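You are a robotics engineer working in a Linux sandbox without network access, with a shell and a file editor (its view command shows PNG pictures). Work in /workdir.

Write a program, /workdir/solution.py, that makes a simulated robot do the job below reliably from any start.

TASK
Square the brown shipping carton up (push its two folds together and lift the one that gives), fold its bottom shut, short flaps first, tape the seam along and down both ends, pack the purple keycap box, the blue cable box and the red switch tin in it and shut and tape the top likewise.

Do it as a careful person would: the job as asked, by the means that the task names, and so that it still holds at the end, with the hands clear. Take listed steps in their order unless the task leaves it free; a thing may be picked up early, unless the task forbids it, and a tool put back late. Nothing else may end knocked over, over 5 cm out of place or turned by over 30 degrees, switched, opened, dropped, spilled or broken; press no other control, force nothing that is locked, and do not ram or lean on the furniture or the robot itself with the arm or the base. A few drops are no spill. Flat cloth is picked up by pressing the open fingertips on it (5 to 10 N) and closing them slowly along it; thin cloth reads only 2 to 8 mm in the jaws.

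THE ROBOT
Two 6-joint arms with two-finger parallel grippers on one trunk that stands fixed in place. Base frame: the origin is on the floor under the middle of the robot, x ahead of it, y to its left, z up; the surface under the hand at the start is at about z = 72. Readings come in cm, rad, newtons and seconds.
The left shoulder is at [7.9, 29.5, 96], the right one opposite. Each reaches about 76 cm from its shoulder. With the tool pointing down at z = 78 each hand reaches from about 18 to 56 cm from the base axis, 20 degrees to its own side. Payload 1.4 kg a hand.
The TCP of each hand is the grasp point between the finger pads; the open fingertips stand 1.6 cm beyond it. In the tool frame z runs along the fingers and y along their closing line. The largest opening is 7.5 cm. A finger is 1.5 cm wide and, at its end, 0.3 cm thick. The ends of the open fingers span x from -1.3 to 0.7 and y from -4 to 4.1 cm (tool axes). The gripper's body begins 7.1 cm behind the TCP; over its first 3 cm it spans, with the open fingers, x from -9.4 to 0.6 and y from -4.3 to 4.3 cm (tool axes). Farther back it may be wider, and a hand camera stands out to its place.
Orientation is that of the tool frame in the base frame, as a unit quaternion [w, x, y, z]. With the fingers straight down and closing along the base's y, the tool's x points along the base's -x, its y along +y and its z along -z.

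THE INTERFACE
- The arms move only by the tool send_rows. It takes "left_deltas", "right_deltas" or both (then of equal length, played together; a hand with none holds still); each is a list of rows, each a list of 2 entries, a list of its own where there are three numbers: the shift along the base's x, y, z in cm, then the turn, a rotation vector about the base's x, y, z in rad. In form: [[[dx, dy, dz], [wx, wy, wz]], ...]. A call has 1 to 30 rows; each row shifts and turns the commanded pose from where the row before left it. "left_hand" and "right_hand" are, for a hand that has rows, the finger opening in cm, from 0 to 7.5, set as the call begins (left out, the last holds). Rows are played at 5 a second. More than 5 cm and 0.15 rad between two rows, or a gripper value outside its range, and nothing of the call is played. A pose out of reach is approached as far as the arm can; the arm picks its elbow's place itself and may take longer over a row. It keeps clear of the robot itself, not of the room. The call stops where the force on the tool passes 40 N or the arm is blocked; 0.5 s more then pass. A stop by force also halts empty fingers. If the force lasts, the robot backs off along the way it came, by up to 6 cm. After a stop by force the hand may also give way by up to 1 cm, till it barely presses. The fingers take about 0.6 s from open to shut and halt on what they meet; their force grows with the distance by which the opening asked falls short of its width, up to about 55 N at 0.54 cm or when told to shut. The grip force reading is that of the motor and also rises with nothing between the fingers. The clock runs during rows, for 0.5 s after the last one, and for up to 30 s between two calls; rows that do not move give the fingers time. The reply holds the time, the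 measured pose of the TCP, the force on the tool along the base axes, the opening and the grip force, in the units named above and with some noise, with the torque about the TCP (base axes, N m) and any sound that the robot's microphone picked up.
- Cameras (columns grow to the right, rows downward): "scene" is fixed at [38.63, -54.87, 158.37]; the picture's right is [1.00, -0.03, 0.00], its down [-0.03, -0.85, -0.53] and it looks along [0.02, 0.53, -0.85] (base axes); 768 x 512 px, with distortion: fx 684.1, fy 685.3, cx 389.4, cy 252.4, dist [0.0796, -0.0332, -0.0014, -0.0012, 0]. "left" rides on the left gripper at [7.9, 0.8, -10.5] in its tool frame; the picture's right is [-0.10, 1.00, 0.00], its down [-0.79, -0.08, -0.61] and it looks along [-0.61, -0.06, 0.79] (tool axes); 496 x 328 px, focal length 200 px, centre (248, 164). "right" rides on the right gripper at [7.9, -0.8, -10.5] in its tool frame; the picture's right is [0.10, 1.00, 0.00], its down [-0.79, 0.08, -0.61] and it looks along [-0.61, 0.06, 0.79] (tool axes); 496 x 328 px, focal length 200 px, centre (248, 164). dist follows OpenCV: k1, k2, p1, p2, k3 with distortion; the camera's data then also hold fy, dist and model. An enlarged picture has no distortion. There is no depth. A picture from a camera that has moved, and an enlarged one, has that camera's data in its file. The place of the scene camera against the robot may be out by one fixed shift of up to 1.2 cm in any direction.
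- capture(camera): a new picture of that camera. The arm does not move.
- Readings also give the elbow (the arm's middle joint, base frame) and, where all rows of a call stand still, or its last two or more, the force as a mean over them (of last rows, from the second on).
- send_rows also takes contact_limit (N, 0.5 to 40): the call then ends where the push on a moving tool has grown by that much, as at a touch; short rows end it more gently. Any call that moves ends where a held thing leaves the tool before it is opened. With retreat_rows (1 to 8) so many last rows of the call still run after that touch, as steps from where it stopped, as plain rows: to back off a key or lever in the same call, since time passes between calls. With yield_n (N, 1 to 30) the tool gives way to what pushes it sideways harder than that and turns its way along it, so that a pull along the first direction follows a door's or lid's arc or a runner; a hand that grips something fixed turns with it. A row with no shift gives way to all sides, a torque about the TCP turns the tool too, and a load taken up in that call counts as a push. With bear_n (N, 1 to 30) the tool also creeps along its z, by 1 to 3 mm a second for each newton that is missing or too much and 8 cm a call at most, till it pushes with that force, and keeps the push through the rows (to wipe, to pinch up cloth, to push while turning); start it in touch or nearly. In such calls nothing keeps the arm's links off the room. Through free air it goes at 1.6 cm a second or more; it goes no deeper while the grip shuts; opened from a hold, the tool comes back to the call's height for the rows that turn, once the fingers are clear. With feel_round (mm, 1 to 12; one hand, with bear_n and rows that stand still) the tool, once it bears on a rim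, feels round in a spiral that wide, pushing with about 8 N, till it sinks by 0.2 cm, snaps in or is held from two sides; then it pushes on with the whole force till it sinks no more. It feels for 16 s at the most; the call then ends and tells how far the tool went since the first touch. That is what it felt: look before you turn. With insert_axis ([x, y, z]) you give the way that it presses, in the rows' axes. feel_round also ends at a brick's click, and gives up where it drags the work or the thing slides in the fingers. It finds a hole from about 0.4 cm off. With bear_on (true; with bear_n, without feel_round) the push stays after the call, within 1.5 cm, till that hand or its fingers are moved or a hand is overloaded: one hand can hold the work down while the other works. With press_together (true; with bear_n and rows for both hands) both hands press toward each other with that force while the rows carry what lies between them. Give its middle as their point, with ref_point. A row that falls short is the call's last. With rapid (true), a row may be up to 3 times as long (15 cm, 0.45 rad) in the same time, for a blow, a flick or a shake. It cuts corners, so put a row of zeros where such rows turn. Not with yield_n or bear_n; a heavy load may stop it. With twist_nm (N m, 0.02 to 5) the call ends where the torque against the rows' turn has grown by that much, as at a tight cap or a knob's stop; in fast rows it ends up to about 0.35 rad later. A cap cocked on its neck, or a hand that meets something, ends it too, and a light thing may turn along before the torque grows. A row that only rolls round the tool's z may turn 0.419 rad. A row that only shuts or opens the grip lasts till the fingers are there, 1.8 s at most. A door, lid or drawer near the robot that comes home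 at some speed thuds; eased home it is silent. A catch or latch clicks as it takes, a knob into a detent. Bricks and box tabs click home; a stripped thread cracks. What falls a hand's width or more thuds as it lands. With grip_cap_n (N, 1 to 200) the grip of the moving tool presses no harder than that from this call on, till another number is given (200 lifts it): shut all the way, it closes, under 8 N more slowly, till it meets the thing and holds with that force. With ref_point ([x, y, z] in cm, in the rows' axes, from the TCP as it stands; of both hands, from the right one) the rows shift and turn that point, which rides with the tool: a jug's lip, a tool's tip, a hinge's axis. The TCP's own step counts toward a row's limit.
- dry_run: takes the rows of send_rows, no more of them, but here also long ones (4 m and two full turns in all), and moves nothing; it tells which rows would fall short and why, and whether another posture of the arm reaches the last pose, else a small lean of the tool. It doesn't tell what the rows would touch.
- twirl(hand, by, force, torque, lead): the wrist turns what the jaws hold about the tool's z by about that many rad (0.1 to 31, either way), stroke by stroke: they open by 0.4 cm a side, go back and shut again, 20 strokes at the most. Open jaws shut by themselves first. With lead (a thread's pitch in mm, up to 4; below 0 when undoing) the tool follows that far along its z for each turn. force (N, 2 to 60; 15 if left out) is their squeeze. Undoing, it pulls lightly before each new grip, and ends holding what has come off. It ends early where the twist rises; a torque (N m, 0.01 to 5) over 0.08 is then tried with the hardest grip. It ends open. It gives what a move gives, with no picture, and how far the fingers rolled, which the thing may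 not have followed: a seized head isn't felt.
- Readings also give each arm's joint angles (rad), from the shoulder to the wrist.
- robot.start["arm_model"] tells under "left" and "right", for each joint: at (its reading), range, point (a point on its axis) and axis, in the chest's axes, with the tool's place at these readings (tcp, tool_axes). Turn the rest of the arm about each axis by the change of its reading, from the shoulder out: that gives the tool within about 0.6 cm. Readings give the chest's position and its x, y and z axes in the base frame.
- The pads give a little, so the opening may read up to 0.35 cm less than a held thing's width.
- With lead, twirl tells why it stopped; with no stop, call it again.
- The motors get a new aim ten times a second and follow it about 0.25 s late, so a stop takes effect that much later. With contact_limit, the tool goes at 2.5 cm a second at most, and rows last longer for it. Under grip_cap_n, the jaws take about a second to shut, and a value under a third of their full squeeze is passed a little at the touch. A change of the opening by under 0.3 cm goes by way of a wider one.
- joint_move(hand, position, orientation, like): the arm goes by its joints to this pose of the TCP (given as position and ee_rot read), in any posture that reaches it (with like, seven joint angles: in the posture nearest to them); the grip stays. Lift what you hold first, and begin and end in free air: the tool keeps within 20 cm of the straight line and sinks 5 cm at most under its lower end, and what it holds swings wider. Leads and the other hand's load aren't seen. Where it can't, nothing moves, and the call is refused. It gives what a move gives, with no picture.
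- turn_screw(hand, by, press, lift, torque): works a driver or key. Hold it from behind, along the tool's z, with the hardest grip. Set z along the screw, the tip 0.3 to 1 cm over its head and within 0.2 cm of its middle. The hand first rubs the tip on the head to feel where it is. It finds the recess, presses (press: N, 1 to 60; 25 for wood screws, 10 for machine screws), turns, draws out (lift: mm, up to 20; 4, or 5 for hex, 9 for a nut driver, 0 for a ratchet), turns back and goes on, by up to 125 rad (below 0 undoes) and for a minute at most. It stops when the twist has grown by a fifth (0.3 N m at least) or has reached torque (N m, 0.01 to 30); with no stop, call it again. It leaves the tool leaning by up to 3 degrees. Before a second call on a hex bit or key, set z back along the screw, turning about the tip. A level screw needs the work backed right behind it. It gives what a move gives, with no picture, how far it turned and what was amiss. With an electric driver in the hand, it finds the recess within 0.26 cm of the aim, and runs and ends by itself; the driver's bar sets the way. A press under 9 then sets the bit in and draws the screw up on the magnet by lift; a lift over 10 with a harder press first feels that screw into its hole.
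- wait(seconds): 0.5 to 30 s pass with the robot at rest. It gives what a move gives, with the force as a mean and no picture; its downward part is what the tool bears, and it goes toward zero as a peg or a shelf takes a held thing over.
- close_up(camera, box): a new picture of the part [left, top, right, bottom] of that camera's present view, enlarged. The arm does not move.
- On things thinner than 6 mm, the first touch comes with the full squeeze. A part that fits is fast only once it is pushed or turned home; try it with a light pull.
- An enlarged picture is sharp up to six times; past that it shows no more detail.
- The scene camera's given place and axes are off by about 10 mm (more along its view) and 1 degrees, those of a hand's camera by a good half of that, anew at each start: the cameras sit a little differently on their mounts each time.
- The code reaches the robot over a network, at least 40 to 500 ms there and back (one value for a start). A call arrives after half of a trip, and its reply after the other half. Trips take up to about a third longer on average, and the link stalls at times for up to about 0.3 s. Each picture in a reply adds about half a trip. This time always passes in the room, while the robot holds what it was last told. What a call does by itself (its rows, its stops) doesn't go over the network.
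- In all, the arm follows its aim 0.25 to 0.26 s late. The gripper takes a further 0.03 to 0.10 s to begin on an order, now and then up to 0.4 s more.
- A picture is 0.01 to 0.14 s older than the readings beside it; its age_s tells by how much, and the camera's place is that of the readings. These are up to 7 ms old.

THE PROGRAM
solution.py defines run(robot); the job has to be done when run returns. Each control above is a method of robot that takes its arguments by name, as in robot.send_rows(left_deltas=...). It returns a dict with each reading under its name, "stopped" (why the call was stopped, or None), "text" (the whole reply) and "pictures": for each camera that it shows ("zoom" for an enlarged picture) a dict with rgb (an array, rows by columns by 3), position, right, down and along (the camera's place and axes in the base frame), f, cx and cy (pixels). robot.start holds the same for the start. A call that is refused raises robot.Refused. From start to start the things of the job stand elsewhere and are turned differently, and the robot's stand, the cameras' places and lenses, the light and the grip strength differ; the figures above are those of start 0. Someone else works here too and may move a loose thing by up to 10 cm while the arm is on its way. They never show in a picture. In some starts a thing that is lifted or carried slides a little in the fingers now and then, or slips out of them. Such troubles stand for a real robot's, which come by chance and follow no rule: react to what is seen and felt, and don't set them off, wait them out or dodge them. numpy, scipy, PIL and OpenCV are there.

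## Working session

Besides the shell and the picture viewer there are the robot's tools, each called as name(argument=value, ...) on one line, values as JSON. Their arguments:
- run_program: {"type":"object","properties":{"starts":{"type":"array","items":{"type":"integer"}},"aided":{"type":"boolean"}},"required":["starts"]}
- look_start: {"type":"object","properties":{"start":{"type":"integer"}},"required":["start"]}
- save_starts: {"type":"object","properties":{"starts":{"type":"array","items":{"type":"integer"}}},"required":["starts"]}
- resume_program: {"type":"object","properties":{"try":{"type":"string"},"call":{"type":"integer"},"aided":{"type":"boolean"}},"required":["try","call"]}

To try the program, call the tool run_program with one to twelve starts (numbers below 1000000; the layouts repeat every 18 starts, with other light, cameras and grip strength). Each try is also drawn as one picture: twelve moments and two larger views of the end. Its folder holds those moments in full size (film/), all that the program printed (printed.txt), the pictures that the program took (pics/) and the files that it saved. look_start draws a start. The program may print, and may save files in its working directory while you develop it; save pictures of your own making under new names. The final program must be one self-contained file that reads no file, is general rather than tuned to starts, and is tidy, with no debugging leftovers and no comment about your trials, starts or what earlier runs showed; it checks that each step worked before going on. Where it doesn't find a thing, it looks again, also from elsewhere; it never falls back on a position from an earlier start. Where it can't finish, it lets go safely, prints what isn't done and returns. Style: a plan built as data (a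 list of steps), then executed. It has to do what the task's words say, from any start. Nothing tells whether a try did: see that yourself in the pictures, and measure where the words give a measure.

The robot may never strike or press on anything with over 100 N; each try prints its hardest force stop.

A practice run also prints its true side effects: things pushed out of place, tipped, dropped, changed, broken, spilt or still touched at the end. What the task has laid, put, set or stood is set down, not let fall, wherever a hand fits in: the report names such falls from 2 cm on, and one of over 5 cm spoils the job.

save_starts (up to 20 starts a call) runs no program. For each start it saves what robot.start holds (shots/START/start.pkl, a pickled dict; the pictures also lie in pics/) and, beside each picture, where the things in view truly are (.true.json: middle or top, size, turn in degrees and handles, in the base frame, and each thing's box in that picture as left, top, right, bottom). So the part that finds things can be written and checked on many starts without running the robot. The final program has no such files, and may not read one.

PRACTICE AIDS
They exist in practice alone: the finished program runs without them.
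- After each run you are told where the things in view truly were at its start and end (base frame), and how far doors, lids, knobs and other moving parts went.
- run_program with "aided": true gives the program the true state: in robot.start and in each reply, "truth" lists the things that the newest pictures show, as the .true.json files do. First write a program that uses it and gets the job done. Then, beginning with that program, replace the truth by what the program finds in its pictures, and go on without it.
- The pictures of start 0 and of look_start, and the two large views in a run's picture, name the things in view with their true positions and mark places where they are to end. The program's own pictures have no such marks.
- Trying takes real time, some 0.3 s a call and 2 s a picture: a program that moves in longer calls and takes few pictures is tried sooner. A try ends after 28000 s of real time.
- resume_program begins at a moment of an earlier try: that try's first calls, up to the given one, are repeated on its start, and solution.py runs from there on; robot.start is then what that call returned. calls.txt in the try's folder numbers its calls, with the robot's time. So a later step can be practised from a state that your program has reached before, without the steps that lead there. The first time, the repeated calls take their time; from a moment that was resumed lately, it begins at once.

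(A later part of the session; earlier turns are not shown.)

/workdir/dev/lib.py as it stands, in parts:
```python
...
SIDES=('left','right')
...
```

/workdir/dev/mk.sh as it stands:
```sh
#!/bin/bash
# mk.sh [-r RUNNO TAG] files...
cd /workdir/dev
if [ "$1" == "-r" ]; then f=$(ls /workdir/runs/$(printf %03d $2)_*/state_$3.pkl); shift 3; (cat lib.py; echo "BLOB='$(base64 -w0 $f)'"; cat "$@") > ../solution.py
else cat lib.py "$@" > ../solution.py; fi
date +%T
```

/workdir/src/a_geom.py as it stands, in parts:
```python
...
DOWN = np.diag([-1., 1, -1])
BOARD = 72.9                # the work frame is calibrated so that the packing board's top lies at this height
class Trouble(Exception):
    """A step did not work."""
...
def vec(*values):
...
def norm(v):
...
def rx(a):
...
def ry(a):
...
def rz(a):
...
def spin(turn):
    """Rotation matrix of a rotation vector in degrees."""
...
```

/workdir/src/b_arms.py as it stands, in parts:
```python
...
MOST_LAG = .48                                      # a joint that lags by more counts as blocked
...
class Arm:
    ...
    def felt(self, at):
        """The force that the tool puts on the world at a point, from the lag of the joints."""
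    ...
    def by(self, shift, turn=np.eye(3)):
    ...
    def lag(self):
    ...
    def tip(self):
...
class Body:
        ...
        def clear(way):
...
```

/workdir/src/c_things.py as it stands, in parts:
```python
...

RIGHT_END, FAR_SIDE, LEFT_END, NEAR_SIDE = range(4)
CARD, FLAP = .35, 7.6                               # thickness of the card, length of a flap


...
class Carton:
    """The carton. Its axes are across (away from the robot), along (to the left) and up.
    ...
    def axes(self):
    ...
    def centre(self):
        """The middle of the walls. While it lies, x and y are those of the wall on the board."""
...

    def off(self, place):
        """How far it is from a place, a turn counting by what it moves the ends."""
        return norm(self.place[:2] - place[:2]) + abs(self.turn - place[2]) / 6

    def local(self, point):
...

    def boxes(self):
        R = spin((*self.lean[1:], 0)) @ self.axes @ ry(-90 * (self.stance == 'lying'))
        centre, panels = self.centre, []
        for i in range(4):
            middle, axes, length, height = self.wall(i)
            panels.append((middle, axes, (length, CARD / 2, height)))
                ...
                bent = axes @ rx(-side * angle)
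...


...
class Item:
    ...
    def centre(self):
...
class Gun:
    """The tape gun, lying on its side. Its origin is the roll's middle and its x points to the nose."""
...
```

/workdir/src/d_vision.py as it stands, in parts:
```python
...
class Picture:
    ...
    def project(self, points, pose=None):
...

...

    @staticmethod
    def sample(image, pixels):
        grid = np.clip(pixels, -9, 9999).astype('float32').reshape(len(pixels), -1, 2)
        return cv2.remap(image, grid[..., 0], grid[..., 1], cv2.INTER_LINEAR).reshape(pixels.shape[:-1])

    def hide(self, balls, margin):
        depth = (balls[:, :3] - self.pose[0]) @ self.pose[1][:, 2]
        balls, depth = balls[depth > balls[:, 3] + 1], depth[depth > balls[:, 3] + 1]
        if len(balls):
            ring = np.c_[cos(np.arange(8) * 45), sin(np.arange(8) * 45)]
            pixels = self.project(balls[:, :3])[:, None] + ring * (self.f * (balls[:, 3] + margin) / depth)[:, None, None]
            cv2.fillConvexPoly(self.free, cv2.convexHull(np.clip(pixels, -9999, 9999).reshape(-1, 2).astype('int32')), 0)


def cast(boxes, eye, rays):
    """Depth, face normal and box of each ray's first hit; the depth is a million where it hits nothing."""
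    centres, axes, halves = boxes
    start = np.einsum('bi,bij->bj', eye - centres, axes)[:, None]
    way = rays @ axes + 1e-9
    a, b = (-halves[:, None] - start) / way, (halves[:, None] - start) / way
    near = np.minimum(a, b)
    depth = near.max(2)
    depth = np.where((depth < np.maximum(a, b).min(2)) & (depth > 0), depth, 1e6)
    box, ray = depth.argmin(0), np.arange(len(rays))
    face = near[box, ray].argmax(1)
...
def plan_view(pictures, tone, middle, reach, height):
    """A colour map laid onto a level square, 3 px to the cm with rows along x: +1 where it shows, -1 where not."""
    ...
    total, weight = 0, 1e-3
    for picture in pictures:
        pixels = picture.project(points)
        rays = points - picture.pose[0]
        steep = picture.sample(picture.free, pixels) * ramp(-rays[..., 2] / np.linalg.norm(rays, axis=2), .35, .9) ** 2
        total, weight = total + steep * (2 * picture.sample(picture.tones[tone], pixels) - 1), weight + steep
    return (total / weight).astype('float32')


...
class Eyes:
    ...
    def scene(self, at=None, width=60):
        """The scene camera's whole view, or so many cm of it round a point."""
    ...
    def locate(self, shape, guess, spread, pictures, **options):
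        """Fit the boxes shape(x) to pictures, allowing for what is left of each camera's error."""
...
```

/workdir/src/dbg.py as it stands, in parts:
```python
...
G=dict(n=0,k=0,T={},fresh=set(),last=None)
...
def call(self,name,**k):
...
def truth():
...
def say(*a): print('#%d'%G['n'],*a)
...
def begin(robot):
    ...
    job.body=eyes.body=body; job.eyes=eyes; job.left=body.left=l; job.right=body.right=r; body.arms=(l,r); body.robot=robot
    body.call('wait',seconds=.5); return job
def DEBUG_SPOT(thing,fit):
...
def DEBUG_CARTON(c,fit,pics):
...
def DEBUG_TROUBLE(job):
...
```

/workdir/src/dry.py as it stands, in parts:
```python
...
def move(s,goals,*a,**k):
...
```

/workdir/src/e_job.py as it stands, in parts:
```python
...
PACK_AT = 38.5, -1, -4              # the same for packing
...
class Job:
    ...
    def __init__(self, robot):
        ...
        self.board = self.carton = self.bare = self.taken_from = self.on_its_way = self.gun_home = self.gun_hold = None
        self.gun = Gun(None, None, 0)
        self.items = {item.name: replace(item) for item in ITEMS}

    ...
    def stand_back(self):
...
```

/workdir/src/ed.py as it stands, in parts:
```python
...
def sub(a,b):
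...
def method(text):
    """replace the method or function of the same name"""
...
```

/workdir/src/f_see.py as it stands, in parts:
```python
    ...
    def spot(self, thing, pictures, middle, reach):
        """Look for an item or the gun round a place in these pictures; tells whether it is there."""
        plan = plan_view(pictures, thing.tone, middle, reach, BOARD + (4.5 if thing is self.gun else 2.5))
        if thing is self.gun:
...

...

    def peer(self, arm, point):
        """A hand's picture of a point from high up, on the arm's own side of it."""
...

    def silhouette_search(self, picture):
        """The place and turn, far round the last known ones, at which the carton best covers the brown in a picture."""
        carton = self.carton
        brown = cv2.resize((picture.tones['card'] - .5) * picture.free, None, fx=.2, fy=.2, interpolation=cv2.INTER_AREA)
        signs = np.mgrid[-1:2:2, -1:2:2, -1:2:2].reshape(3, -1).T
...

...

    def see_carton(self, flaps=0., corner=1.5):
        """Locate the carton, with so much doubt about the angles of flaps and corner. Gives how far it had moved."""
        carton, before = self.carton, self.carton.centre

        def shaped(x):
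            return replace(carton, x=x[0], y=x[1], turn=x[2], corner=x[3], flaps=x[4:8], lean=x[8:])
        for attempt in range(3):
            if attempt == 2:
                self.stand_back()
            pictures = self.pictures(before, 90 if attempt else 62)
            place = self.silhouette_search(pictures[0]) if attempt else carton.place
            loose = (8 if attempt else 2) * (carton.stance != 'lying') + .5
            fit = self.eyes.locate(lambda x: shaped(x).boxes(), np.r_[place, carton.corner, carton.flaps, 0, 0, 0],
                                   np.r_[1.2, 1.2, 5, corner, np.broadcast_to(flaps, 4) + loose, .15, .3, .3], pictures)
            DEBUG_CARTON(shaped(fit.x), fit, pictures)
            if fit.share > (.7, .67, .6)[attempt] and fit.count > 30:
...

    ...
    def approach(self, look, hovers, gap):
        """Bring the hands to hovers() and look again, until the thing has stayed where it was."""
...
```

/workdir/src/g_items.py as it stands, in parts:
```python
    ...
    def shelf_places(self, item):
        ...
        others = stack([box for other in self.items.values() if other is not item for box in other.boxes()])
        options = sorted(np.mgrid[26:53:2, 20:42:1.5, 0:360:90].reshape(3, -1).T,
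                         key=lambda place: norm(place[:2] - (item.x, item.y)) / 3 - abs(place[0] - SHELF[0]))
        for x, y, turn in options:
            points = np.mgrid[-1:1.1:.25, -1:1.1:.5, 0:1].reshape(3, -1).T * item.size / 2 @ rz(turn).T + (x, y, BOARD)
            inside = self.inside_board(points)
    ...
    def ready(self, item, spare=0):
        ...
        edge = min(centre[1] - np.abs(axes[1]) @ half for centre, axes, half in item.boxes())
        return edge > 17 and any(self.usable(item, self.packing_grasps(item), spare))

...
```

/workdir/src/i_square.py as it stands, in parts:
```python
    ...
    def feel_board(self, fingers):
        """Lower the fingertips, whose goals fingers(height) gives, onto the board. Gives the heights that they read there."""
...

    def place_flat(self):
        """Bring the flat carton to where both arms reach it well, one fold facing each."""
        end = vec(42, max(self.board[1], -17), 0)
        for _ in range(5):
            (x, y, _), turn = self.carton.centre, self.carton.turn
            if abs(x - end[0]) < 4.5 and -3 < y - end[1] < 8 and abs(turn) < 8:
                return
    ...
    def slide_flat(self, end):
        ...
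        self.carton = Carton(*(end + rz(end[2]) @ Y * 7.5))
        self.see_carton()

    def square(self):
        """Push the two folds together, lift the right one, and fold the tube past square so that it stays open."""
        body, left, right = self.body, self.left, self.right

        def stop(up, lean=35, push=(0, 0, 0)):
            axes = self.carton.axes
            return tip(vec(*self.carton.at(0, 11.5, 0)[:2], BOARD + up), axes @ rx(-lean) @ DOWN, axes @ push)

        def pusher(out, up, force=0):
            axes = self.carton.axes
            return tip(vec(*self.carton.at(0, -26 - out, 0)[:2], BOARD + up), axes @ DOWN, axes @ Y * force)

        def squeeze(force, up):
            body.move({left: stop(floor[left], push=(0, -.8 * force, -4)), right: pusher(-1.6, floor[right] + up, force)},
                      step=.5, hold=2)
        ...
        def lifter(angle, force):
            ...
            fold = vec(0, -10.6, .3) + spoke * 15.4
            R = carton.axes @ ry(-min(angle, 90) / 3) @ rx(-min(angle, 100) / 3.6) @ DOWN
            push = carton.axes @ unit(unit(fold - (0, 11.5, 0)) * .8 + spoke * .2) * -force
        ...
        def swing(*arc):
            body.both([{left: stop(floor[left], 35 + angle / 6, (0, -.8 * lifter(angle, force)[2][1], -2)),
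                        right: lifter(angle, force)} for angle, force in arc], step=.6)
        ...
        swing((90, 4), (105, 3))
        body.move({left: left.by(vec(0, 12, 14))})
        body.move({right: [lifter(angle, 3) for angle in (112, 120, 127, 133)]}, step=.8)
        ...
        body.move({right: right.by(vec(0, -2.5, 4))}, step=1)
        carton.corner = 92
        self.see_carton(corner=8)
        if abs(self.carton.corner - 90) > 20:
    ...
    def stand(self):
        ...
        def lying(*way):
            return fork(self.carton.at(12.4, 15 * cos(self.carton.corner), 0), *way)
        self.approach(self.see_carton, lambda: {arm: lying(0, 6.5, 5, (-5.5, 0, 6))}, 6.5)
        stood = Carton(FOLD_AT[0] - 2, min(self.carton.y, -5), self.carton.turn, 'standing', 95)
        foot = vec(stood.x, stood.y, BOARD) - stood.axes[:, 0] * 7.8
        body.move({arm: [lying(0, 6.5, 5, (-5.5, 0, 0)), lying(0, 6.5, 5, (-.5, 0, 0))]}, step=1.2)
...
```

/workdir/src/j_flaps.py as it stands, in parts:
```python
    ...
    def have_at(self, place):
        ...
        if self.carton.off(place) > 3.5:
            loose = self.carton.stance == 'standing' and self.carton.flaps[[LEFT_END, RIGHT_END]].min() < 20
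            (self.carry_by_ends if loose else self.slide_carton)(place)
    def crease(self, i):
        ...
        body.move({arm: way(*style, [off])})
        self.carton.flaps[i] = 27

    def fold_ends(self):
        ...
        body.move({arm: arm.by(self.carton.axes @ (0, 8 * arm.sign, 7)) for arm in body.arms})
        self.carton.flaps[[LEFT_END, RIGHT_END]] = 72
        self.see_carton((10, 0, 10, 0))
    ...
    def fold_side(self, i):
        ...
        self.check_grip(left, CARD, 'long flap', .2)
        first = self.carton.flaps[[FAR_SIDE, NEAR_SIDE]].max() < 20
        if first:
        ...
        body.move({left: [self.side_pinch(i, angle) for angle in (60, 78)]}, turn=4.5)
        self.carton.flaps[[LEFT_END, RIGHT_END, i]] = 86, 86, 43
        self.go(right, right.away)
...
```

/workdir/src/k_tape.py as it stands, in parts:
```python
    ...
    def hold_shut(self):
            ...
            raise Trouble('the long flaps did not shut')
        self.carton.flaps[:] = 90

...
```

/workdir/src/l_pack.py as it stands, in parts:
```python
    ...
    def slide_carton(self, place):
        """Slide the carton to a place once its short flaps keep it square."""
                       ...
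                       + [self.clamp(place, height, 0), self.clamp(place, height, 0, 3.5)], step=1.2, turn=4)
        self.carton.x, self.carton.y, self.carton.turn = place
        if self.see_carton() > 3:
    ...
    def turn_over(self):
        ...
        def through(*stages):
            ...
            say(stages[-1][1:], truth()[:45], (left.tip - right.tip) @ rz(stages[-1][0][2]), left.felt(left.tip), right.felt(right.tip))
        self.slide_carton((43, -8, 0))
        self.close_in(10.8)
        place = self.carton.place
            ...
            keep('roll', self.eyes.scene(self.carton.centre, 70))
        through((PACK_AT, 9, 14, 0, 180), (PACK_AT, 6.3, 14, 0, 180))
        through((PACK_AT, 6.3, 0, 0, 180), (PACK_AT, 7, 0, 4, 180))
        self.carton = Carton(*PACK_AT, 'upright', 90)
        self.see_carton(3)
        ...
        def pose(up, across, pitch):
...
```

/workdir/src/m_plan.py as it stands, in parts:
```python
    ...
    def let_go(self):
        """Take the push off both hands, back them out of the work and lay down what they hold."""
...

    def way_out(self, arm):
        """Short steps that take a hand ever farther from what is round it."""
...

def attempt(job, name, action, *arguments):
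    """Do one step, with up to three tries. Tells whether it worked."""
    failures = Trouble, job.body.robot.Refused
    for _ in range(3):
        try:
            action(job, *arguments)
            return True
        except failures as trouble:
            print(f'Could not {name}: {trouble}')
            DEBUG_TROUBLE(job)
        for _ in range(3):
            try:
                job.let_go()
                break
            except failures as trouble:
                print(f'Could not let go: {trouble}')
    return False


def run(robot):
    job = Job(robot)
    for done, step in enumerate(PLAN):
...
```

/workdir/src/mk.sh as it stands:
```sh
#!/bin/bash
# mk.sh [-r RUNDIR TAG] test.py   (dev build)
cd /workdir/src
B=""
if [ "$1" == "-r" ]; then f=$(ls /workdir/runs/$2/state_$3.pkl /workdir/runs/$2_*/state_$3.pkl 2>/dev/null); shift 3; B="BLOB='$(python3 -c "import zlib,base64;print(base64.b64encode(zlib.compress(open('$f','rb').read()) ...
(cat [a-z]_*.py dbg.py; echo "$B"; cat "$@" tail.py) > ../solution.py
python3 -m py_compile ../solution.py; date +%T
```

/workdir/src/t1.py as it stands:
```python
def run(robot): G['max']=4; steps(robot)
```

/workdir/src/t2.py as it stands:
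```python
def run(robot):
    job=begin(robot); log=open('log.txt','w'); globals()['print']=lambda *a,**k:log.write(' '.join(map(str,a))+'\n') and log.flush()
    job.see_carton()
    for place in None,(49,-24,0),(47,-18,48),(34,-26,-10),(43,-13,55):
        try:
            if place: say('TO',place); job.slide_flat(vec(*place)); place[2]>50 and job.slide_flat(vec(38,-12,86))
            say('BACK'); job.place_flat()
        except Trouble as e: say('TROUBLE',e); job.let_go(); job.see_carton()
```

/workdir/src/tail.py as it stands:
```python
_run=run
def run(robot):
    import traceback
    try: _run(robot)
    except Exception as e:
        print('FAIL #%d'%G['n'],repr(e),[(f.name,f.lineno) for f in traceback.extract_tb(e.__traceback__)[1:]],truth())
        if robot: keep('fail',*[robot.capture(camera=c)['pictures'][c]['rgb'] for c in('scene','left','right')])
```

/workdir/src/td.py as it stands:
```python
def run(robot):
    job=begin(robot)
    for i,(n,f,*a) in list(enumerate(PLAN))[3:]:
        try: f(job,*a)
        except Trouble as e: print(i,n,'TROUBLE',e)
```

```bash
cd /workdir/src; cat > /tmp/e.py <<'E'
from ed import *
# --- carton hides things
sub('''    def boxes(self):
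        R = spin((*self.lean[1:], 0)) @ self.axes @ ry(''','''    def corners(self):
        signs = np.mgrid[-1:2:2, -1:2:2, -1:2:2].reshape(3, -1).T
        return np.vstack([centre + (signs * half) @ axes.T for centre, axes, half in self.boxes()])

    def boxes(self):
        R = spin((*self.lean[1:], 0)) @ self.axes @ ry(''')
sub('''        plan = plan_view(pictures, thing.tone,''','''        for picture in pictures:
            eye = picture.pose[0]
            if self.carton.corner < 150 and norm((self.carton.centre - eye)[:2]) < norm((middle - eye)[:2]):
                picture.hide(np.pad(self.carton.corners(), ((0, 0), (0, 1))), .5)
        plan = plan_view(pictures, thing.tone,''')
method('''
    def silhouette_search(self, picture):
        pass
''')
sub('''    def silhouette_search(self, picture):
        pass
''','''    @staticmethod
    def silhouette_search(carton, picture):
        """The place and turn, far round the last known ones, at which a carton best covers the brown in a picture."""
        brown = cv2.resize((picture.tones['card'] - .5) * picture.free, None, fx=.2, fy=.2, interpolation=cv2.INTER_AREA)
        origin = vec(carton.x, carton.y, 0)
        corners = carton.corners() - origin

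        def cover(change):
            mask = np.zeros_like(brown)
            pixels = picture.project(corners @ rz(change[2]).T + origin + (*change[:2], 0)) / 5
            cv2.fillConvexPoly(mask, cv2.convexHull(np.rint(pixels).astype('int32')), 1)
            return (mask * brown).sum()
        return max(np.mgrid[-14:15:2, -14:15:2, -36:37:12].reshape(3, -1).T, key=cover) + carton.place

    def fit_carton(self, carton, place, pictures, flaps, corner):
        """Fit a carton near a place to pictures, with so much doubt about the angles of flaps and corner."""
        def shaped(x):
            return replace(carton, x=x[0], y=x[1], turn=x[2], corner=x[3], flaps=x[4:8], lean=x[8:])
        flaps = np.broadcast_to(flaps, 4) * (carton.stance != 'lying') + .5
        fit = self.eyes.locate(lambda x: shaped(x).boxes(), np.r_[place, carton.corner, carton.flaps, 0, 0, 0],
                               np.r_[1.2, 1.2, 5, corner, flaps, .15, .3, .3], pictures)
        DEBUG_CARTON(shaped(fit.x), fit, pictures)
        return shaped(fit.x), fit
''')
method('''
    def see_carton(self, flaps=0., corner=1.5):
        """Locate the carton, farther round and with the hands away if need be. Gives how far it had moved."""
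        carton = self.carton
        for attempt, enough in enumerate((.7, .67, .6)):
            if attempt == 2:
                self.stand_back()
            pictures = self.pictures(carton.centre, 90 if attempt else 62)
            place = self.silhouette_search(carton, pictures[0]) if attempt else carton.place
            seen, fit = self.fit_carton(carton, place, pictures, np.add(flaps, 8 if attempt else 2), corner)
            if fit.share > enough and fit.count > 30:
                self.carton = seen
                return seen.off(carton.place)
        raise Trouble('the carton is not as it should be')
''')
sub('''    def way_out(self, arm):''','''    def take_stock(self):
        """Look which of the shapes that the step may have left the carton in it has."""
        if self.carton is None:
            return
        above = vec(*self.carton.centre[:2], BOARD + 12)
        pictures = [self.eyes.scene(above, 90), self.peer(self.left, above)]
        self.stand_back()
        fits = [self.fit_carton(shape, self.silhouette_search(shape, pictures[0]), pictures, 10, 8)
                for shape in (self.carton, *self.shapes)]
        seen, fit = max(fits, key=lambda found: found[1].count * found[1].share ** 3)
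        if fit.share > .6:
            self.carton = seen

    def way_out(self, arm):''')
method('''
def attempt(job, name, action, *arguments):
    """Do one step, with up to four tries. Tells whether it worked."""
    failures = Trouble, job.body.robot.Refused
    job.shapes = [job.carton] if job.carton else []
    for _ in range(4):
        try:
            action(job, *arguments)
            return True
        except failures as trouble:
            print(f'Could not {name}: {trouble}')
            DEBUG_TROUBLE(job)
        for _ in range(3):
            try:
                job.let_go()
                job.take_stock()
                break
            except failures as trouble:
                print(f'Could not get clear: {trouble}')
    return False
''')
sub("        self.gun = Gun(None, None, 0)\n","        self.shapes = []                            # what else the carton may look like if the present step fails\n        self.gun = Gun(None, None, 0)\n")
sub('''    def off(self, place):''','''    def bent(self, flaps, angles):
        """The same carton with some flaps at other angles."""
        new = self.flaps.copy()
        new[flaps] = angles
        return replace(self, flaps=new)

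    def off(self, place):''')
sub("self.carton.flaps[i] = 27","self.carton = self.carton.bent(i, 27)")
sub("self.carton.flaps[[LEFT_END, RIGHT_END]] = 72","self.carton = self.carton.bent(ENDS, 72)")
sub("self.carton.flaps[[LEFT_END, RIGHT_END, i]] = 86, 86, 43","self.carton = self.carton.bent(ENDS, 86).bent(i, 43)")
sub("self.carton.flaps[:] = 90","self.carton = self.carton.bent(ENDS + SIDES, 90)")
sub("self.carton.x, self.carton.y, self.carton.turn = place","self.carton = replace(self.carton, x=place[0], y=place[1], turn=place[2])")
sub("NEAR_SIDE = range(4)\n","NEAR_SIDE = range(4)\nENDS, SIDES = [RIGHT_END, LEFT_END], [FAR_SIDE, NEAR_SIDE]\n")
s=open('j_flaps.py').read().replace('[[LEFT_END, RIGHT_END]]','[ENDS]').replace('[[FAR_SIDE, NEAR_SIDE]]','[SIDES]'); open('j_flaps.py','w').write(s)
# --- idempotence
sub('''        self.approach(self.see_carton, lambda: {arm: lying(0, 6.5, 5, (-5.5, 0, 6))}, 6.5)
''','''        if self.carton.stance == 'standing':
            return
        self.approach(self.see_carton, lambda: {arm: lying(0, 6.5, 5, (-5.5, 0, 6))}, 6.5)
''')
sub("        foot = vec(stood.x","        self.shapes.append(stood)\n        foot = vec(stood.x")
sub('''        self.slide_carton((43, -8, 0))
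''','''        if self.carton.stance == 'upright':
            return
        turned = Carton(*PACK_AT, 'upright', 90)
        self.slide_carton((43, -8, 0))
''')
sub("        through((PACK_AT, 9, 14, 0, 180)","        self.shapes.append(turned)\n        through((PACK_AT, 9, 14, 0, 180)")
sub("self.carton = Carton(*PACK_AT, 'upright', 90)","self.carton = turned")
# --- square
s=open('i_square.py').read(); a=s.index("        self.see_carton()\n        self.place_flat()"); b=s.index("        body.move({left: left.by(vec(0, 12, 14))})")
s=s[:a]+'''
        def break_open():
            """Squeeze with the right fingertips' edge at the height of the fold's hinge, where it gives most easily."""
            up = hinge = G.get('hinge', .75)
            body.move({left: stop(floor[left], push=-Z * 4)})
            for _ in range(4):
                body.move({right: [pusher(1.5, floor[right] + up), pusher(-1.6, floor[right] + up, 4)]}, step=.5)
                miss = right.tip[2] - BOARD - floor[right] - hinge
                say('touch %.2f' % miss, carton.local(left.tip), carton.local(right.tip), right.felt(right.tip), truth()[:40])
                if abs(miss) < .17:
                    break
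                body.move({right: pusher(1.5, floor[right] + up)}, step=1)
                up -= miss * .9
            squeeze(10, up)
            if right.felt(right.tip)[1] < 5:
                raise Trouble('a finger slid over its fold')
            for force in G.get('forces', (18, 24)):
                squeeze(force, up + .9)
            squeeze(force + np.clip((MOST_LAG - abs(right.lag[4])) * 55, 0, 7), up + .9)
        self.see_carton()
        flat = self.carton.corner > 173
        if flat:
            self.place_flat()
        self.approach(self.see_carton, lambda: {left: stop(7), right: pusher(1.5, 7)}, 0)
        carton = self.carton
        self.shapes = [replace(carton, corner=corner) for corner in (178, 160, 135, 110, 85)]
        floor = self.feel_board(lambda up: {left: stop(up), right: pusher(1.5, up)})
        if flat:
            break_open()
        else:
            swing((180 - carton.corner, 0))
        arc = (10, 26), (15, 22), (20, 20), (30, 17), (45, 12)
        swing(*[stage for stage in arc if stage[0] > 180 - carton.corner], (65, 7))
        if norm(left.tip - right.tip) > 33.3:
            swing((45, 7), (30, 7), (15, 7), (5, 7), (5, 0))
            raise Trouble('the folds did not give')
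        swing((90, 4), (105, 3))
'''+s[b:]
s=s.replace("        carton.corner = 92\n","        self.carton = replace(carton, corner=92)\n").replace("        self.see_carton()\n        flat =","        self.see_carton()\n        if abs(self.carton.corner - 90) < 20:\n            return\n        flat =")
open('i_square.py','w').write(s)
sub("    body.call('wait',seconds=.5); return job","    vars(job).setdefault('on_its_way',None); vars(job).setdefault('shapes',[]); body.call('wait',seconds=.5); return job")
E
PYTHONPATH=.:$PYTHONPATH python3 /tmp/e.py; echo "def run(robot): G['forces']=(12,14,16,18,20,22,24); steps(robot,4,5)" > t2.py; ./mk.sh -r 062_start43 3 t2.py
```

```text
07:46:54
```

resume_program(try="runs/062_start43", call=121, aided=true)

```text
start 43: the program ran to its end; ended at 331 s after 64 calls; force stops 0; side effects: none; picture: runs/063_start43/film.png
truly, at the start (base frame, cm): brown shipping carton middle [37.9, -19.7, 73.1], turned -90.0 degrees; purple keycap box middle [39.7, 6.3, 74.4], turned 39.0 degrees; brown shipping carton inside top [33.7, -19.7, 80.7], turned -90.0 degrees; blue cable box middle [58.0, 3.8, 74.7], turned 92.0 degrees; red switch tin middle [27.9, -3.7, 75.0], turned 162.0 degrees; folded purple t-shirt middle [34.5, 44.9, 75.1], turned -89.0 degrees; folded purple t-shirt middle [34.2, 45.2, 73.0], turned -91.0 degrees; brown shipping carton back bottom flap middle [29.1, -34.7, 74.0], turned to 0.0 degrees (shut 90.0, open 0.0); brown shipping carton front bottom flap middle [29.3, -19.7, 73.1], turned to 0.0 degrees (shut 90.0, open 0.0); brown shipping carton left bottom flap middle [29.7, -16.7, 73.7], turned to 0.0 degrees (shut 90.0, open 0.0); brown shipping carton back wall middle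 [37.8, -34.7, 74.0], turned to 178.0 degrees (shut 90.0, open 0.0); brown shipping carton left wall middle [37.9, -16.7, 73.7], turned to 2.0 degrees (shut 90.0, open 0.0); packing board middle [40.8, -27.3, 72.4], turned -90.0 degrees; brown shipping carton back top flap middle [46.4, -34.8, 74.0], turned to 0.0 degrees (shut 90.0, open 0.0); brown shipping carton front top flap middle [46.5, -19.8, 73.1], turned to 0.0 degrees (shut 90.0, open 0.0); brown shipping carton left top flap middle [46.2, -16.8, 73.7], turned to 0.0 degrees (shut 90.0, open 0.0)
truly, at the end (base frame, cm): brown shipping carton middle [34.1, -6.1, 85.3], turned -90.0 degrees; brown shipping carton inside top [41.8, -6.0, 89.5], turned -90.0 degrees; blue cable box middle [41.4, 24.3, 73.8], turned 91.0 degrees; red switch tin middle [51.8, 23.3, 74.1], turned 163.0 degrees; brown shipping carton back bottom flap middle [49.4, -7.6, 93.9], turned to 0.2 degrees (shut 90.0, open 0.0); brown shipping carton left wall middle [41.7, 3.8, 85.3], turned to 83.7 degrees (shut 90.0, open 0.0); brown shipping carton left bottom flap middle [41.7, 3.8, 93.5], turned to 0.0 degrees (shut 90.0, open 0.0); brown shipping carton right bottom flap middle [41.8, -17.5, 93.5], turned to -0.0 degrees (shut 90.0, open 0.0); brown shipping carton back wall middle [49.4, -7.6, 85.3], turned to 96.3 degrees (shut 90.0, open 0.0); brown shipping carton front bottom flap middle [34.2, -6.1, 93.9], turned to 0.2 degrees (shut 90.0, open 0.0); brown shipping carton left top flap middle [41.7, 3.8, 77.1], turned to 0.0 degrees (shut 90.0, open 0.0); brown shipping carton right wall middle [41.9, -17.5, 85.3], turned to 83.7 degrees (shut 90.0, open 0.0); brown shipping carton back top flap middle [49.4, -7.6, 76.7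], turned to 0.3 degrees (shut 90.0, open 0.0); brown shipping carton front top flap middle [34.2, -6.1, 76.7], turned to 1.4 degrees (shut 90.0, open 0.0); brown shipping carton right top flap middle [41.8, -17.5, 77.1], turned to -0.0 degrees (shut 90.0, open 0.0); purple t-shirt middle [63.1, 40.1, 74.4], its own corners (two of the hem, then the upper outer ends) [[56.3, 39.0, 72.1], [58.8, 39.3, 72.2], [66.4, 35.6, 72.1], [55.6, 51.0, 72.1]], the middle of its top edge [67.7, 45.1, 72.2], 20% lying open
truly, parts that move: brown shipping carton back bottom flap turns from 90 (shut) to 0 (open) degrees: 0 at the start, -1.4 to 1.4 on the way, 0.2 at the end; brown shipping carton front bottom flap turns from 90 (shut) to 0 (open) degrees: 0 at the start, 0 to 0.2 on the way, 0.2 at the end; brown shipping carton left bottom flap turns from 90 (shut) to 0 (open) degrees: 0 at the start, 0 to 0 on the way, 0 at the end; brown shipping carton back wall turns from 90 (shut) to 0 (open) degrees: 178 at the start, 48.7 to 178 on the way, 96.3 at the end; brown shipping carton left wall turns from 90 (shut) to 0 (open) degrees: 2 at the start, 2 to 131.3 on the way, 83.7 at the end; brown shipping carton back top flap turns from 90 (shut) to 0 (open) degrees: 0 at the start, 0 to 0.3 on the way, 0.3 at the end; brown shipping carton front top flap turns from 90 (shut) to 0 (open) degrees: 0 at the start, 0 to 1.7 on the way, 1.4 at the end; brown shipping carton left top flap turns from 90 (shut) to 0 (open) degrees: 0 at the start, 0 to 0 on the way, 0 at the end
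4:168 5:185 clock None T [41.8 -6.8 85.3] 0 t90 w96 b 0 0 0 0 t 0 0 0 1
```

```bash
cd /workdir; grep -v -E ' see ' runs/063*/log.txt | sed 's/ b [-0-9?]* .*//; s/  */ /g' | cut -c1-130 | head -36
```

```text
#122 STEP 4 square the carton up
#133 clamped [-0.7 19.3 -0. ] [ 0.4 -18.2 0.1] T [ 37.9 -25.7 73.5] 0 t0
#134 slid [-0.1 17.9 -0.1] [ 0.4 -18.1 0.3] T [ 41.3 -17.1 73.7] 4 t0
#148 touch -0.51 [ 0.2 12.1 -1.2] [ -0.4 -23.9 0.2] [0.8 3.1 3.1] T [ 41.3 -15.2 73.5] 3 t0 w178
#150 touch -0.16 [ 0.2 12.1 -1.2] [ -0.5 -23.8 0.6] [0.8 2.9 3.7] T [ 41.3 -15.2 73.5] 3 t0 w178
#151 10 [ 0.1 11.7 -1.1] [ -0.6 -23.5 0.6] [0.4 8.6 3.6] 0.15 T [ 41.2 -15.2 73.5] 3 t0 w178
#152 12 [ 0.1 11.7 -1.1] [ -0.8 -23.4 1.5] [ 0.3 10.5 4.8] 0.18 T [ 41.1 -15.2 73.9] 3 t1 w178
#153 14 [ 0.1 11.6 -1.1] [ -0.8 -23.3 1.6] [ 0.3 12.3 4.3] 0.22 T [ 41.1 -15.2 74.1] 3 t2 w178
#154 16 [ 0.1 11.6 -1.1] [ -0.9 -23.2 1.6] [ 0.1 14.2 4. ] 0.25 T [ 41.1 -15.1 74.1] 3 t2 w178
#155 18 [ 0.1 11.5 -1.1] [ -0.9 -23.2 1.8] [ 0.1 16.1 2.7] 0.29 T [ 41.1 -15.1 74.2] 3 t2 w178
#156 20 [ 0.1 11.5 -1. ] [ -0.9 -23.1 1.8] [-0.2 17.9 2.7] 0.32 T [ 41.1 -15.1 74.2] 3 t2 w178
#157 22 [ 0. 11.5 -1. ] [ -0.9 -23. 1.9] [-0.3 19.7 2.4] 0.35 T [ 41.1 -15.1 74.2] 3 t0 w172
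#158 24 [ 0. 11.4 -1. ] [ -0.9 -22.9 1.9] [-0.4 21.6 2.3] 0.39 T [ 41.1 -15.1 74.2] 3 t0 w172
#159 29 [ 0.1 11.3 -0.9] [ -1. -22.7 2. ] [-0.7 26.4 1.9] 0.48 T [ 41.1 -15.1 74.2] 3 t0 w172
#160 (65, 7) 32.75969904126147 [ 0.2 12.1 -1.2] T [ 41. -12. 79.] 2 t0 w129
#161 (105, 3) 26.741017310029974 [ 0.1 12.2 -1.2] T [40.8 -7.3 80.9] 3 t1 w89
#164 T [40.6 -2. 78.9] 4 t0 w48
#168 SAVED 4 2s
#168 STEP 5 stand the carton bottom up
#174 forked T [44.3 -7.1 84.2] 2 t19 w95
#177 pinch 0.27 T [48.1 -7. 86.7] 2 t40 w94
#179 72 T [37.4 -6.9 87.2] 2 t73 w93
#185 SAVED 5 2s
```

```bash
cd /workdir/src; sed -i 's/> 33.3:/> 34.3:/' i_square.py; cat > t2.py <<'E'
def run(robot):
    class F:
        def __iter__(s):
            for f in range(12,29,2):
                yield f
                if G['T']['c back wall']['now']<177: break
            raise Trouble('open at %d'%f)
    job=begin(robot); out=[]
    globals()['say']=lambda *a: out.append(a[0]) if str(a[0]).startswith('touch') else 0
    for h in .9,1.05,.75,.4,.9:
        G['hinge']=h; G['forces']=F(); out.clear()
        try: job.square()
        except Trouble as e:
            print(h,out,e,truth()[:40])
            job.body.move({a:(*a.pose,np.zeros(6)) for a in job.body.arms}); job.body.move({a:[a.by(Y*a.sign*2),a.by(Y*a.sign*2+Z*6)] for a in job.body.arms},step=1)
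E
./mk.sh -r 062_start43 3 t2.py; cd ../runs; for s in 36 37 39 40 41 42 43 44 46 47; do echo $s $(grep -m1 -E '^#[0-9]+ 10 \[' 062_start$s/log.txt | sed 's/  */ /g' | cut -d']' -f1,2) $(grep -m1 ' cal ' 062_start$s/log.txt | sed 's/  */ /g' | cut -d']' -f2 ); done
```

```text
07:56:08
36 #124 10 [-0.1 11.6 -0.2] [ 0.2 -24.4 -0.3 [ 0.7 -0.2 0.6 -0.5 -1.6 -0.9
37 #126 10 [-0.4 11.9 -0.2] [ 0.3 -24.3 -0.1 [0.2 0.5 0.1 0. 0.9 1.1
39 #152 10 [-0.1 11.4 -0.7] [ 0. -23.6 0. [ 0.8 -1.1 0.5 5.5 0.8 0.2
40 #135 10 [-0.1 11.5 -0.1] [ 0.3 -24.4 -0. [ 0.6 -0.1 1.2 0.8 0.3 2.5
41 #144 10 [ 0.4 11.7 -0.7] [ 0. -23.7 0.1 [ 0.5 -0.7 1.4 3.5 -1.8 0.4
42 #146 10 [ 0.2 11.6 -0.3] [ -0.1 -24.3 -0.2 [ 0.6 0.1 0.2 1.2 -1. -1.
43 #147 10 [-0.3 11.3 -0.8] [ 0.3 -23.9 0.2 [ 0.3 -0.3 -0.3 2.2 -0.5 1.3
44 #145 10 [ 0.6 11.5 -0.5] [ 0.1 -24.1 0.1 [-0.2 0.1 0.2 -0.7 1.9 -0.1
46 #114 10 [ 0.1 11.5 -0.2] [ -0.2 -24.3 0. [-0.1 0.1 -0.1 1.9 0.8 1.3
47 #147 10 [-0.9 11.5 -0.3] [ 0.1 -24.2 0.2 [-0.2 -0.3 0.7 2.8 1.5 -2.4
```

resume_program(try="runs/062_start43", call=121, aided=true)

```text
start 43: the program ran to its end; ended at 386 s after 136 calls; force stops 0; side effects: none; picture: runs/064_start43/film.png
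truly, at the start (base frame, cm): brown shipping carton middle [37.9, -19.7, 73.1], turned -90.0 degrees; purple keycap box middle [39.7, 6.3, 74.4], turned 39.0 degrees; brown shipping carton inside top [33.7, -19.7, 80.7], turned -90.0 degrees; blue cable box middle [58.0, 3.8, 74.7], turned 92.0 degrees; red switch tin middle [27.9, -3.7, 75.0], turned 162.0 degrees; folded purple t-shirt middle [34.5, 44.9, 75.1], turned -89.0 degrees; folded purple t-shirt middle [34.2, 45.2, 73.0], turned -91.0 degrees; brown shipping carton back bottom flap middle [29.1, -34.7, 74.0], turned to 0.0 degrees (shut 90.0, open 0.0); brown shipping carton front bottom flap middle [29.3, -19.7, 73.1], turned to 0.0 degrees (shut 90.0, open 0.0); brown shipping carton left bottom flap middle [29.7, -16.7, 73.7], turned to 0.0 degrees (shut 90.0, open 0.0); brown shipping carton back wall middle [37.8, -34.7, 74.0], turned to 178.0 degrees (shut 90.0, open 0.0); brown shipping carton left wall middle [37.9, -16.7, 73.7], turned to 2.0 degrees (shut 90.0, open 0.0); packing board middle [40.8, -27.3, 72.4], turned -90.0 degrees; brown shipping carton back top flap middle [46.4, -34.8, 74.0], turned to 0.0 degrees (shut 90.0, open 0.0); brown shipping carton front top flap middle [46.5, -19.8, 73.1], turned to 0.0 degrees (shut 90.0, open 0.0); brown shipping carton left top flap middle [46.2, -16.8, 73.7], turned to 0.0 degrees (shut 90.0, open 0.0)
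truly, at the end (base frame, cm): brown shipping carton middle [41.1, -0.2, 73.1], turned -89.0 degrees; brown shipping carton inside top [36.9, -0.3, 80.7], turned -89.0 degrees; blue cable box middle [41.4, 24.3, 73.8], turned 91.0 degrees; red switch tin middle [51.8, 23.3, 74.1], turned 163.0 degrees; packing board middle [40.9, -27.2, 72.4], turned -90.0 degrees; brown shipping carton right wall middle [41.4, -18.2, 73.3], turned to 2.0 degrees (shut 90.0, open 0.0); brown shipping carton left wall middle [41.1, 2.8, 73.7], turned to 2.0 degrees (shut 90.0, open 0.0); brown shipping carton back wall middle [41.4, -15.2, 74.0], turned to 178.0 degrees (shut 90.0, open 0.0); brown shipping carton right bottom flap middle [33.2, -18.3, 73.3], turned to -0.0 degrees (shut 90.0, open 0.0); brown shipping carton left top flap middle [49.3, 2.9, 73.7], turned to 0.0 degrees (shut 90.0, open 0.0); brown shipping carton left bottom flap middle [32.8, 2.7, 73.7], turned to 0.0 degrees (shut 90.0, open 0.0); brown shipping carton back bottom flap middle [32.7, -15.3, 74.0], turned to 0.0 degrees (shut 90.0, open 0.0); brown shipping carton back top flap middle [50.0, -15.1, 74.0], turned to 0.0 degrees (shut 90.0, open 0.0); brown shipping carton front top flap middle [49.8, -0.1, 73.1], turned to 0.2 degrees (shut 90.0, open 0.0); brown shipping carton front bottom flap middle [32.5, -0.3, 73.1], turned to 0.0 degrees (shut 90.0, open 0.0); red tape gun middle [41.3, -62.3, 75.8], turned 45.0 degrees
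truly, parts that move: brown shipping carton back bottom flap turns from 90 (shut) to 0 (open) degrees: 0 at the start, 0 to 0 on the way, 0 at the end; brown shipping carton front bottom flap turns from 90 (shut) to 0 (open) degrees: 0 at the start, 0 to 0 on the way, 0 at the end; brown shipping carton left bottom flap turns from 90 (shut) to 0 (open) degrees: 0 at the start, 0 to 0 on the way, 0 at the end; brown shipping carton back wall turns from 90 (shut) to 0 (open) degrees: 178 at the start, 173 to 178 on the way, 178 at the end; brown shipping carton left wall turns from 90 (shut) to 0 (open) degrees: 2 at the start, 2 to 7 on the way, 2 at the end; brown shipping carton back top flap turns from 90 (shut) to 0 (open) degrees: 0 at the start, 0 to 0 on the way, 0 at the end; brown shipping carton front top flap turns from 90 (shut) to 0 (open) degrees: 0 at the start, 0 to 0.2 on the way, 0.2 at the end; brown shipping carton left top flap turns from 90 (shut) to 0 (open) degrees: 0 at the start, 0 to 0 on the way, 0 at the end
0.9 ['touch -0.54', 'touch -0.13'] open at 24 T [ 41.  -14.7  74.2] 2 t0 w173 b 0 0 0 
1.05 ['touch -0.64', 'touch 0.02'] open at 22 T [ 41.  -12.8  74.1] 2 t0 w173 b 0 0 0 
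0.75 ['touch -0.54', 'touch 0.05'] open at 24 T [ 40.8 -10.9  74.2] 0 t0 w173 b 0 0 0 
0.4 ['touch -0.18', 'touch -0.10'] open at 22 T [41.  -9.4 73.9] 0 t0 w175 b 0 0 0 0 t
0.9 ['touch -0.23', 'touch -0.10'] open at 22 T [41.2 -7.6 74.1] 1 t0 w173 b 0 0 0 0 t
```

```bash
cd /workdir/src; cat > /tmp/e.py <<'E'
from ed import *
s=open('i_square.py').read(); a=s.index('            """Squeeze with the right fingertips'); b=s.index("        self.see_carton()\n        if abs(self.carton.corner - 90) < 20")
s=s[:a]+'''            body.move({left: stop(floor[left], push=-Z * 4)})
            body.move({right: [pusher(1.5, floor[right] + .4), pusher(-1.6, floor[right] + .4, 4)]}, step=.5)
            squeeze(10, .4)
            if right.felt(right.tip)[1] < 5:
                raise Trouble('a finger slid over its fold')
            for force in G.get('forces', (18, 24)):
                squeeze(force, 1.3)
            squeeze(force + np.clip((MOST_LAG - abs(right.lag[4])) * 55, 0, 7), 1.3)
'''+s[b:]
open('i_square.py','w').write(s)
E
PYTHONPATH=.:$PYTHONPATH python3 /tmp/e.py; sed -i 's/for h in .9,1.05,.75,.4,.9:/for h in (22,0),(48,0),(35,-12),(35,15),(10,0):/; s/G\[.hinge.\]=h;/G["h"]=h;/' t2.py; ./mk.sh -r 062_start43 3 t2.py; sed -i 's/axes @ rx(-lean) @ DOWN, axes @ push/axes @ rx(-G["h"][0]) @ DOWN, axes @ push/; s/BOARD + up), axes @ DOWN, axes @ Y \* force/BOARD + up), axes @ rx(G["h"][1]) @ DOWN, axes @ Y * force/' ../solution.py; grep -c 'G\["h"\]' ../solution.py
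```

```text
08:02:49
3
```

resume_program(try="runs/062_start43", call=121, aided=true)

```text
start 43: the program ran to its end; ended at 376 s after 129 calls; force stops 0; side effects: none; picture: runs/065_start43/film.png
truly, at the start (base frame, cm): brown shipping carton middle [37.9, -19.7, 73.1], turned -90.0 degrees; purple keycap box middle [39.7, 6.3, 74.4], turned 39.0 degrees; brown shipping carton inside top [33.7, -19.7, 80.7], turned -90.0 degrees; blue cable box middle [58.0, 3.8, 74.7], turned 92.0 degrees; red switch tin middle [27.9, -3.7, 75.0], turned 162.0 degrees; folded purple t-shirt middle [34.5, 44.9, 75.1], turned -89.0 degrees; folded purple t-shirt middle [34.2, 45.2, 73.0], turned -91.0 degrees; brown shipping carton back bottom flap middle [29.1, -34.7, 74.0], turned to 0.0 degrees (shut 90.0, open 0.0); brown shipping carton front bottom flap middle [29.3, -19.7, 73.1], turned to 0.0 degrees (shut 90.0, open 0.0); brown shipping carton left bottom flap middle [29.7, -16.7, 73.7], turned to 0.0 degrees (shut 90.0, open 0.0); brown shipping carton back wall middle [37.8, -34.7, 74.0], turned to 178.0 degrees (shut 90.0, open 0.0); brown shipping carton left wall middle [37.9, -16.7, 73.7], turned to 2.0 degrees (shut 90.0, open 0.0); packing board middle [40.8, -27.3, 72.4], turned -90.0 degrees; brown shipping carton back top flap middle [46.4, -34.8, 74.0], turned to 0.0 degrees (shut 90.0, open 0.0); brown shipping carton front top flap middle [46.5, -19.8, 73.1], turned to 0.0 degrees (shut 90.0, open 0.0); brown shipping carton left top flap middle [46.2, -16.8, 73.7], turned to 0.0 degrees (shut 90.0, open 0.0)
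truly, at the end (base frame, cm): brown shipping carton middle [40.6, -0.9, 73.1], turned -91.0 degrees; brown shipping carton inside top [36.4, -0.9, 80.7], turned -91.0 degrees; blue cable box middle [41.4, 24.3, 73.8], turned 91.0 degrees; red switch tin middle [51.8, 23.3, 74.1], turned 163.0 degrees; packing board middle [40.8, -27.2, 72.4], turned -90.0 degrees; brown shipping carton left wall middle [40.6, 2.1, 73.7], turned to 2.0 degrees (shut 90.0, open 0.0); brown shipping carton right wall middle [40.4, -19.0, 73.3], turned to 2.0 degrees (shut 90.0, open 0.0); brown shipping carton right bottom flap middle [32.1, -18.9, 73.3], turned to -0.0 degrees (shut 90.0, open 0.0); brown shipping carton back wall middle [40.4, -15.9, 74.0], turned to 178.0 degrees (shut 90.0, open 0.0); brown shipping carton left bottom flap middle [32.4, 2.2, 73.7], turned to 0.0 degrees (shut 90.0, open 0.0); brown shipping carton left top flap middle [48.9, 2.0, 73.7], turned to 0.0 degrees (shut 90.0, open 0.0); brown shipping carton back bottom flap middle [31.8, -15.8, 74.0], turned to 0.0 degrees (shut 90.0, open 0.0); brown shipping carton front bottom flap middle [32.0, -0.9, 73.1], turned to 0.0 degrees (shut 90.0, open 0.0); brown shipping carton back top flap middle [49.1, -16.0, 74.0], turned to 0.0 degrees (shut 90.0, open 0.0); brown shipping carton front top flap middle [49.2, -1.0, 73.1], turned to 0.1 degrees (shut 90.0, open 0.0); red tape gun middle [41.3, -62.3, 75.8], turned 45.0 degrees
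truly, parts that move: brown shipping carton back bottom flap turns from 90 (shut) to 0 (open) degrees: 0 at the start, 0 to 0 on the way, 0 at the end; brown shipping carton front bottom flap turns from 90 (shut) to 0 (open) degrees: 0 at the start, 0 to 0 on the way, 0 at the end; brown shipping carton left bottom flap turns from 90 (shut) to 0 (open) degrees: 0 at the start, 0 to 0 on the way, 0 at the end; brown shipping carton back wall turns from 90 (shut) to 0 (open) degrees: 178 at the start, 174.4 to 178 on the way, 178 at the end; brown shipping carton left wall turns from 90 (shut) to 0 (open) degrees: 2 at the start, 2 to 5.6 on the way, 2 at the end; brown shipping carton back top flap turns from 90 (shut) to 0 (open) degrees: 0 at the start, 0 to 0 on the way, 0 at the end; brown shipping carton front top flap turns from 90 (shut) to 0 (open) degrees: 0 at the start, 0 to 0.1 on the way, 0.1 at the end; brown shipping carton left top flap turns from 90 (shut) to 0 (open) degrees: 0 at the start, 0 to 0 on the way, 0 at the end
(22, 0) [] open at 26 T [ 40.9 -15.2  73.9] 3 t0 w175 b 0 0 0 
(48, 0) [] open at 18 T [ 40.8 -13.4  73.8] 2 t0 w175 b 0 0 0 
(35, -12) [] open at 20 T [ 40.8 -11.9  73.8] 1 t0 w175 b 0? 0 0
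(35, 15) [] open at 28 T [ 40.5 -10.   73.8] 0 t1 w178 b 0 0 0 
(10, 0) [] open at 28 T [40.5 -8.4 73.8] -1 t1 w178 b 0 0 0 0
```

```bash
cd /workdir/src; cat > /tmp/e.py <<'E'
from ed import *
sub("def stop(up, lean=35, push=(0, 0, 0)):","def stop(up, push=(0, 0, 0)):")
sub("axes @ rx(-lean) @ DOWN, axes @ push","axes @ rx(-48) @ DOWN, axes @ push")
sub("BOARD + up), axes @ DOWN, axes @ Y * force","BOARD + up), axes @ rx(-10) @ DOWN, axes @ Y * force")
sub("rx(-min(angle, 100) / 3.6)","rx(-np.clip(angle / 3.6, 10, 28))")
sub("stop(floor[left], 35 + angle / 6, (0,","stop(floor[left], (0,")
sub("push=(0, -.8 * force, -4))","(0, -.8 * force, -5))")
sub("stop(floor[left], push=-Z * 4)","stop(floor[left], -Z * 4)")
sub('''        end = vec(42, max(self.board[1], -17), 0)
''','''        end = self.opening_place()
''')
sub("-3 < y - end[1] < 8","-3 < y - end[1] < 5")
sub('''    def place_flat(self):
        """Bring the flat carton to where both arms reach it well, one fold facing each."""
''','''    def opening_place(self):
        """Where both arms reach the flat carton well, one fold facing each."""
        return vec(42, max(self.board[1], -17), 0)

    def place_flat(self):
''')
sub("return edge > 17 and any(","return edge > self.opening_place()[1] + 34 and any(")
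sub("(self.board[0] - 21, 19)).all() and cluttered.mean() < .05 \\\n                    and box_gap","nearest).all() and cluttered.mean() < .05 \\\n                    and box_gap")
sub("        for x, y, turn in options:\n","        nearest = self.board[0] - 21, self.opening_place()[1] + 36\n        for x, y, turn in options:\n")
sub("np.mgrid[26:53:2, 20:42:1.5, 0:360:90]","np.mgrid[26:53:2, 20:46:1.5, 0:360:90]")
sub("G.get('forces', (18, 24))","18, 24")
E
PYTHONPATH=.:$PYTHONPATH python3 /tmp/e.py; for s in 059_start33 062_start44; do ./mk.sh -r $s 2 td.py; python3 dry.py | cut -c1-150; done;  ./mk.sh t1.py
```

```text
08:09:50
('square', 1488) right margin -0.47 [0.82, 1.35, 0.23, 1.71, -0.63, 1.18]
('square', 1491) right margin -0.47 [0.81, 1.34, 0.23, 1.72, -0.63, 1.17]
('fold_ends', 1641) right margin 0.02 [-0.1, 0.41, 1.22, 1.51, 0.79, -1.73]
('fold_side', 1672) pair 3.3
look left 0.97
look right 0.32
('pick', 1242) left margin 0.03 [0.16, 1.13, 0.73, 1.26, 0.02, 0.19]
('fold_side', 1672) pair 3.3
('fold_side', 1676) left margin -0.16 [-0.5, 0.98, 2.24, -1.69, -0.83, 1.46]
('roll', 1734) chest 1.0
look left 1.13
look right 0.33
08:10:00
('carry_by_ends', 1580) left margin -0.07 [-0.7, 0.74, 0.63, 1.45, 0.26, -0.69]
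('fold_side', 1672) pair 3.3
('take_gun', 1723) right margin -0.06 [-1.15, 1.1, 0.64, 1.5, 0.33, 1.19]
look left 1.03
look right 0.18
('fold_side', 1672) pair 3.3
('fold_side', 1676) left margin 0.01 [-0.45, 0.96, 2.2, -1.52, -0.93, 1.42]
('take_gun', 1723) right margin -0.06 [-1.15, 1.1, 0.64, 1.5, 0.33, 1.19]
('roll', 1734) chest 1.0
look left 0.90
look right 0.26
08:10:10
```

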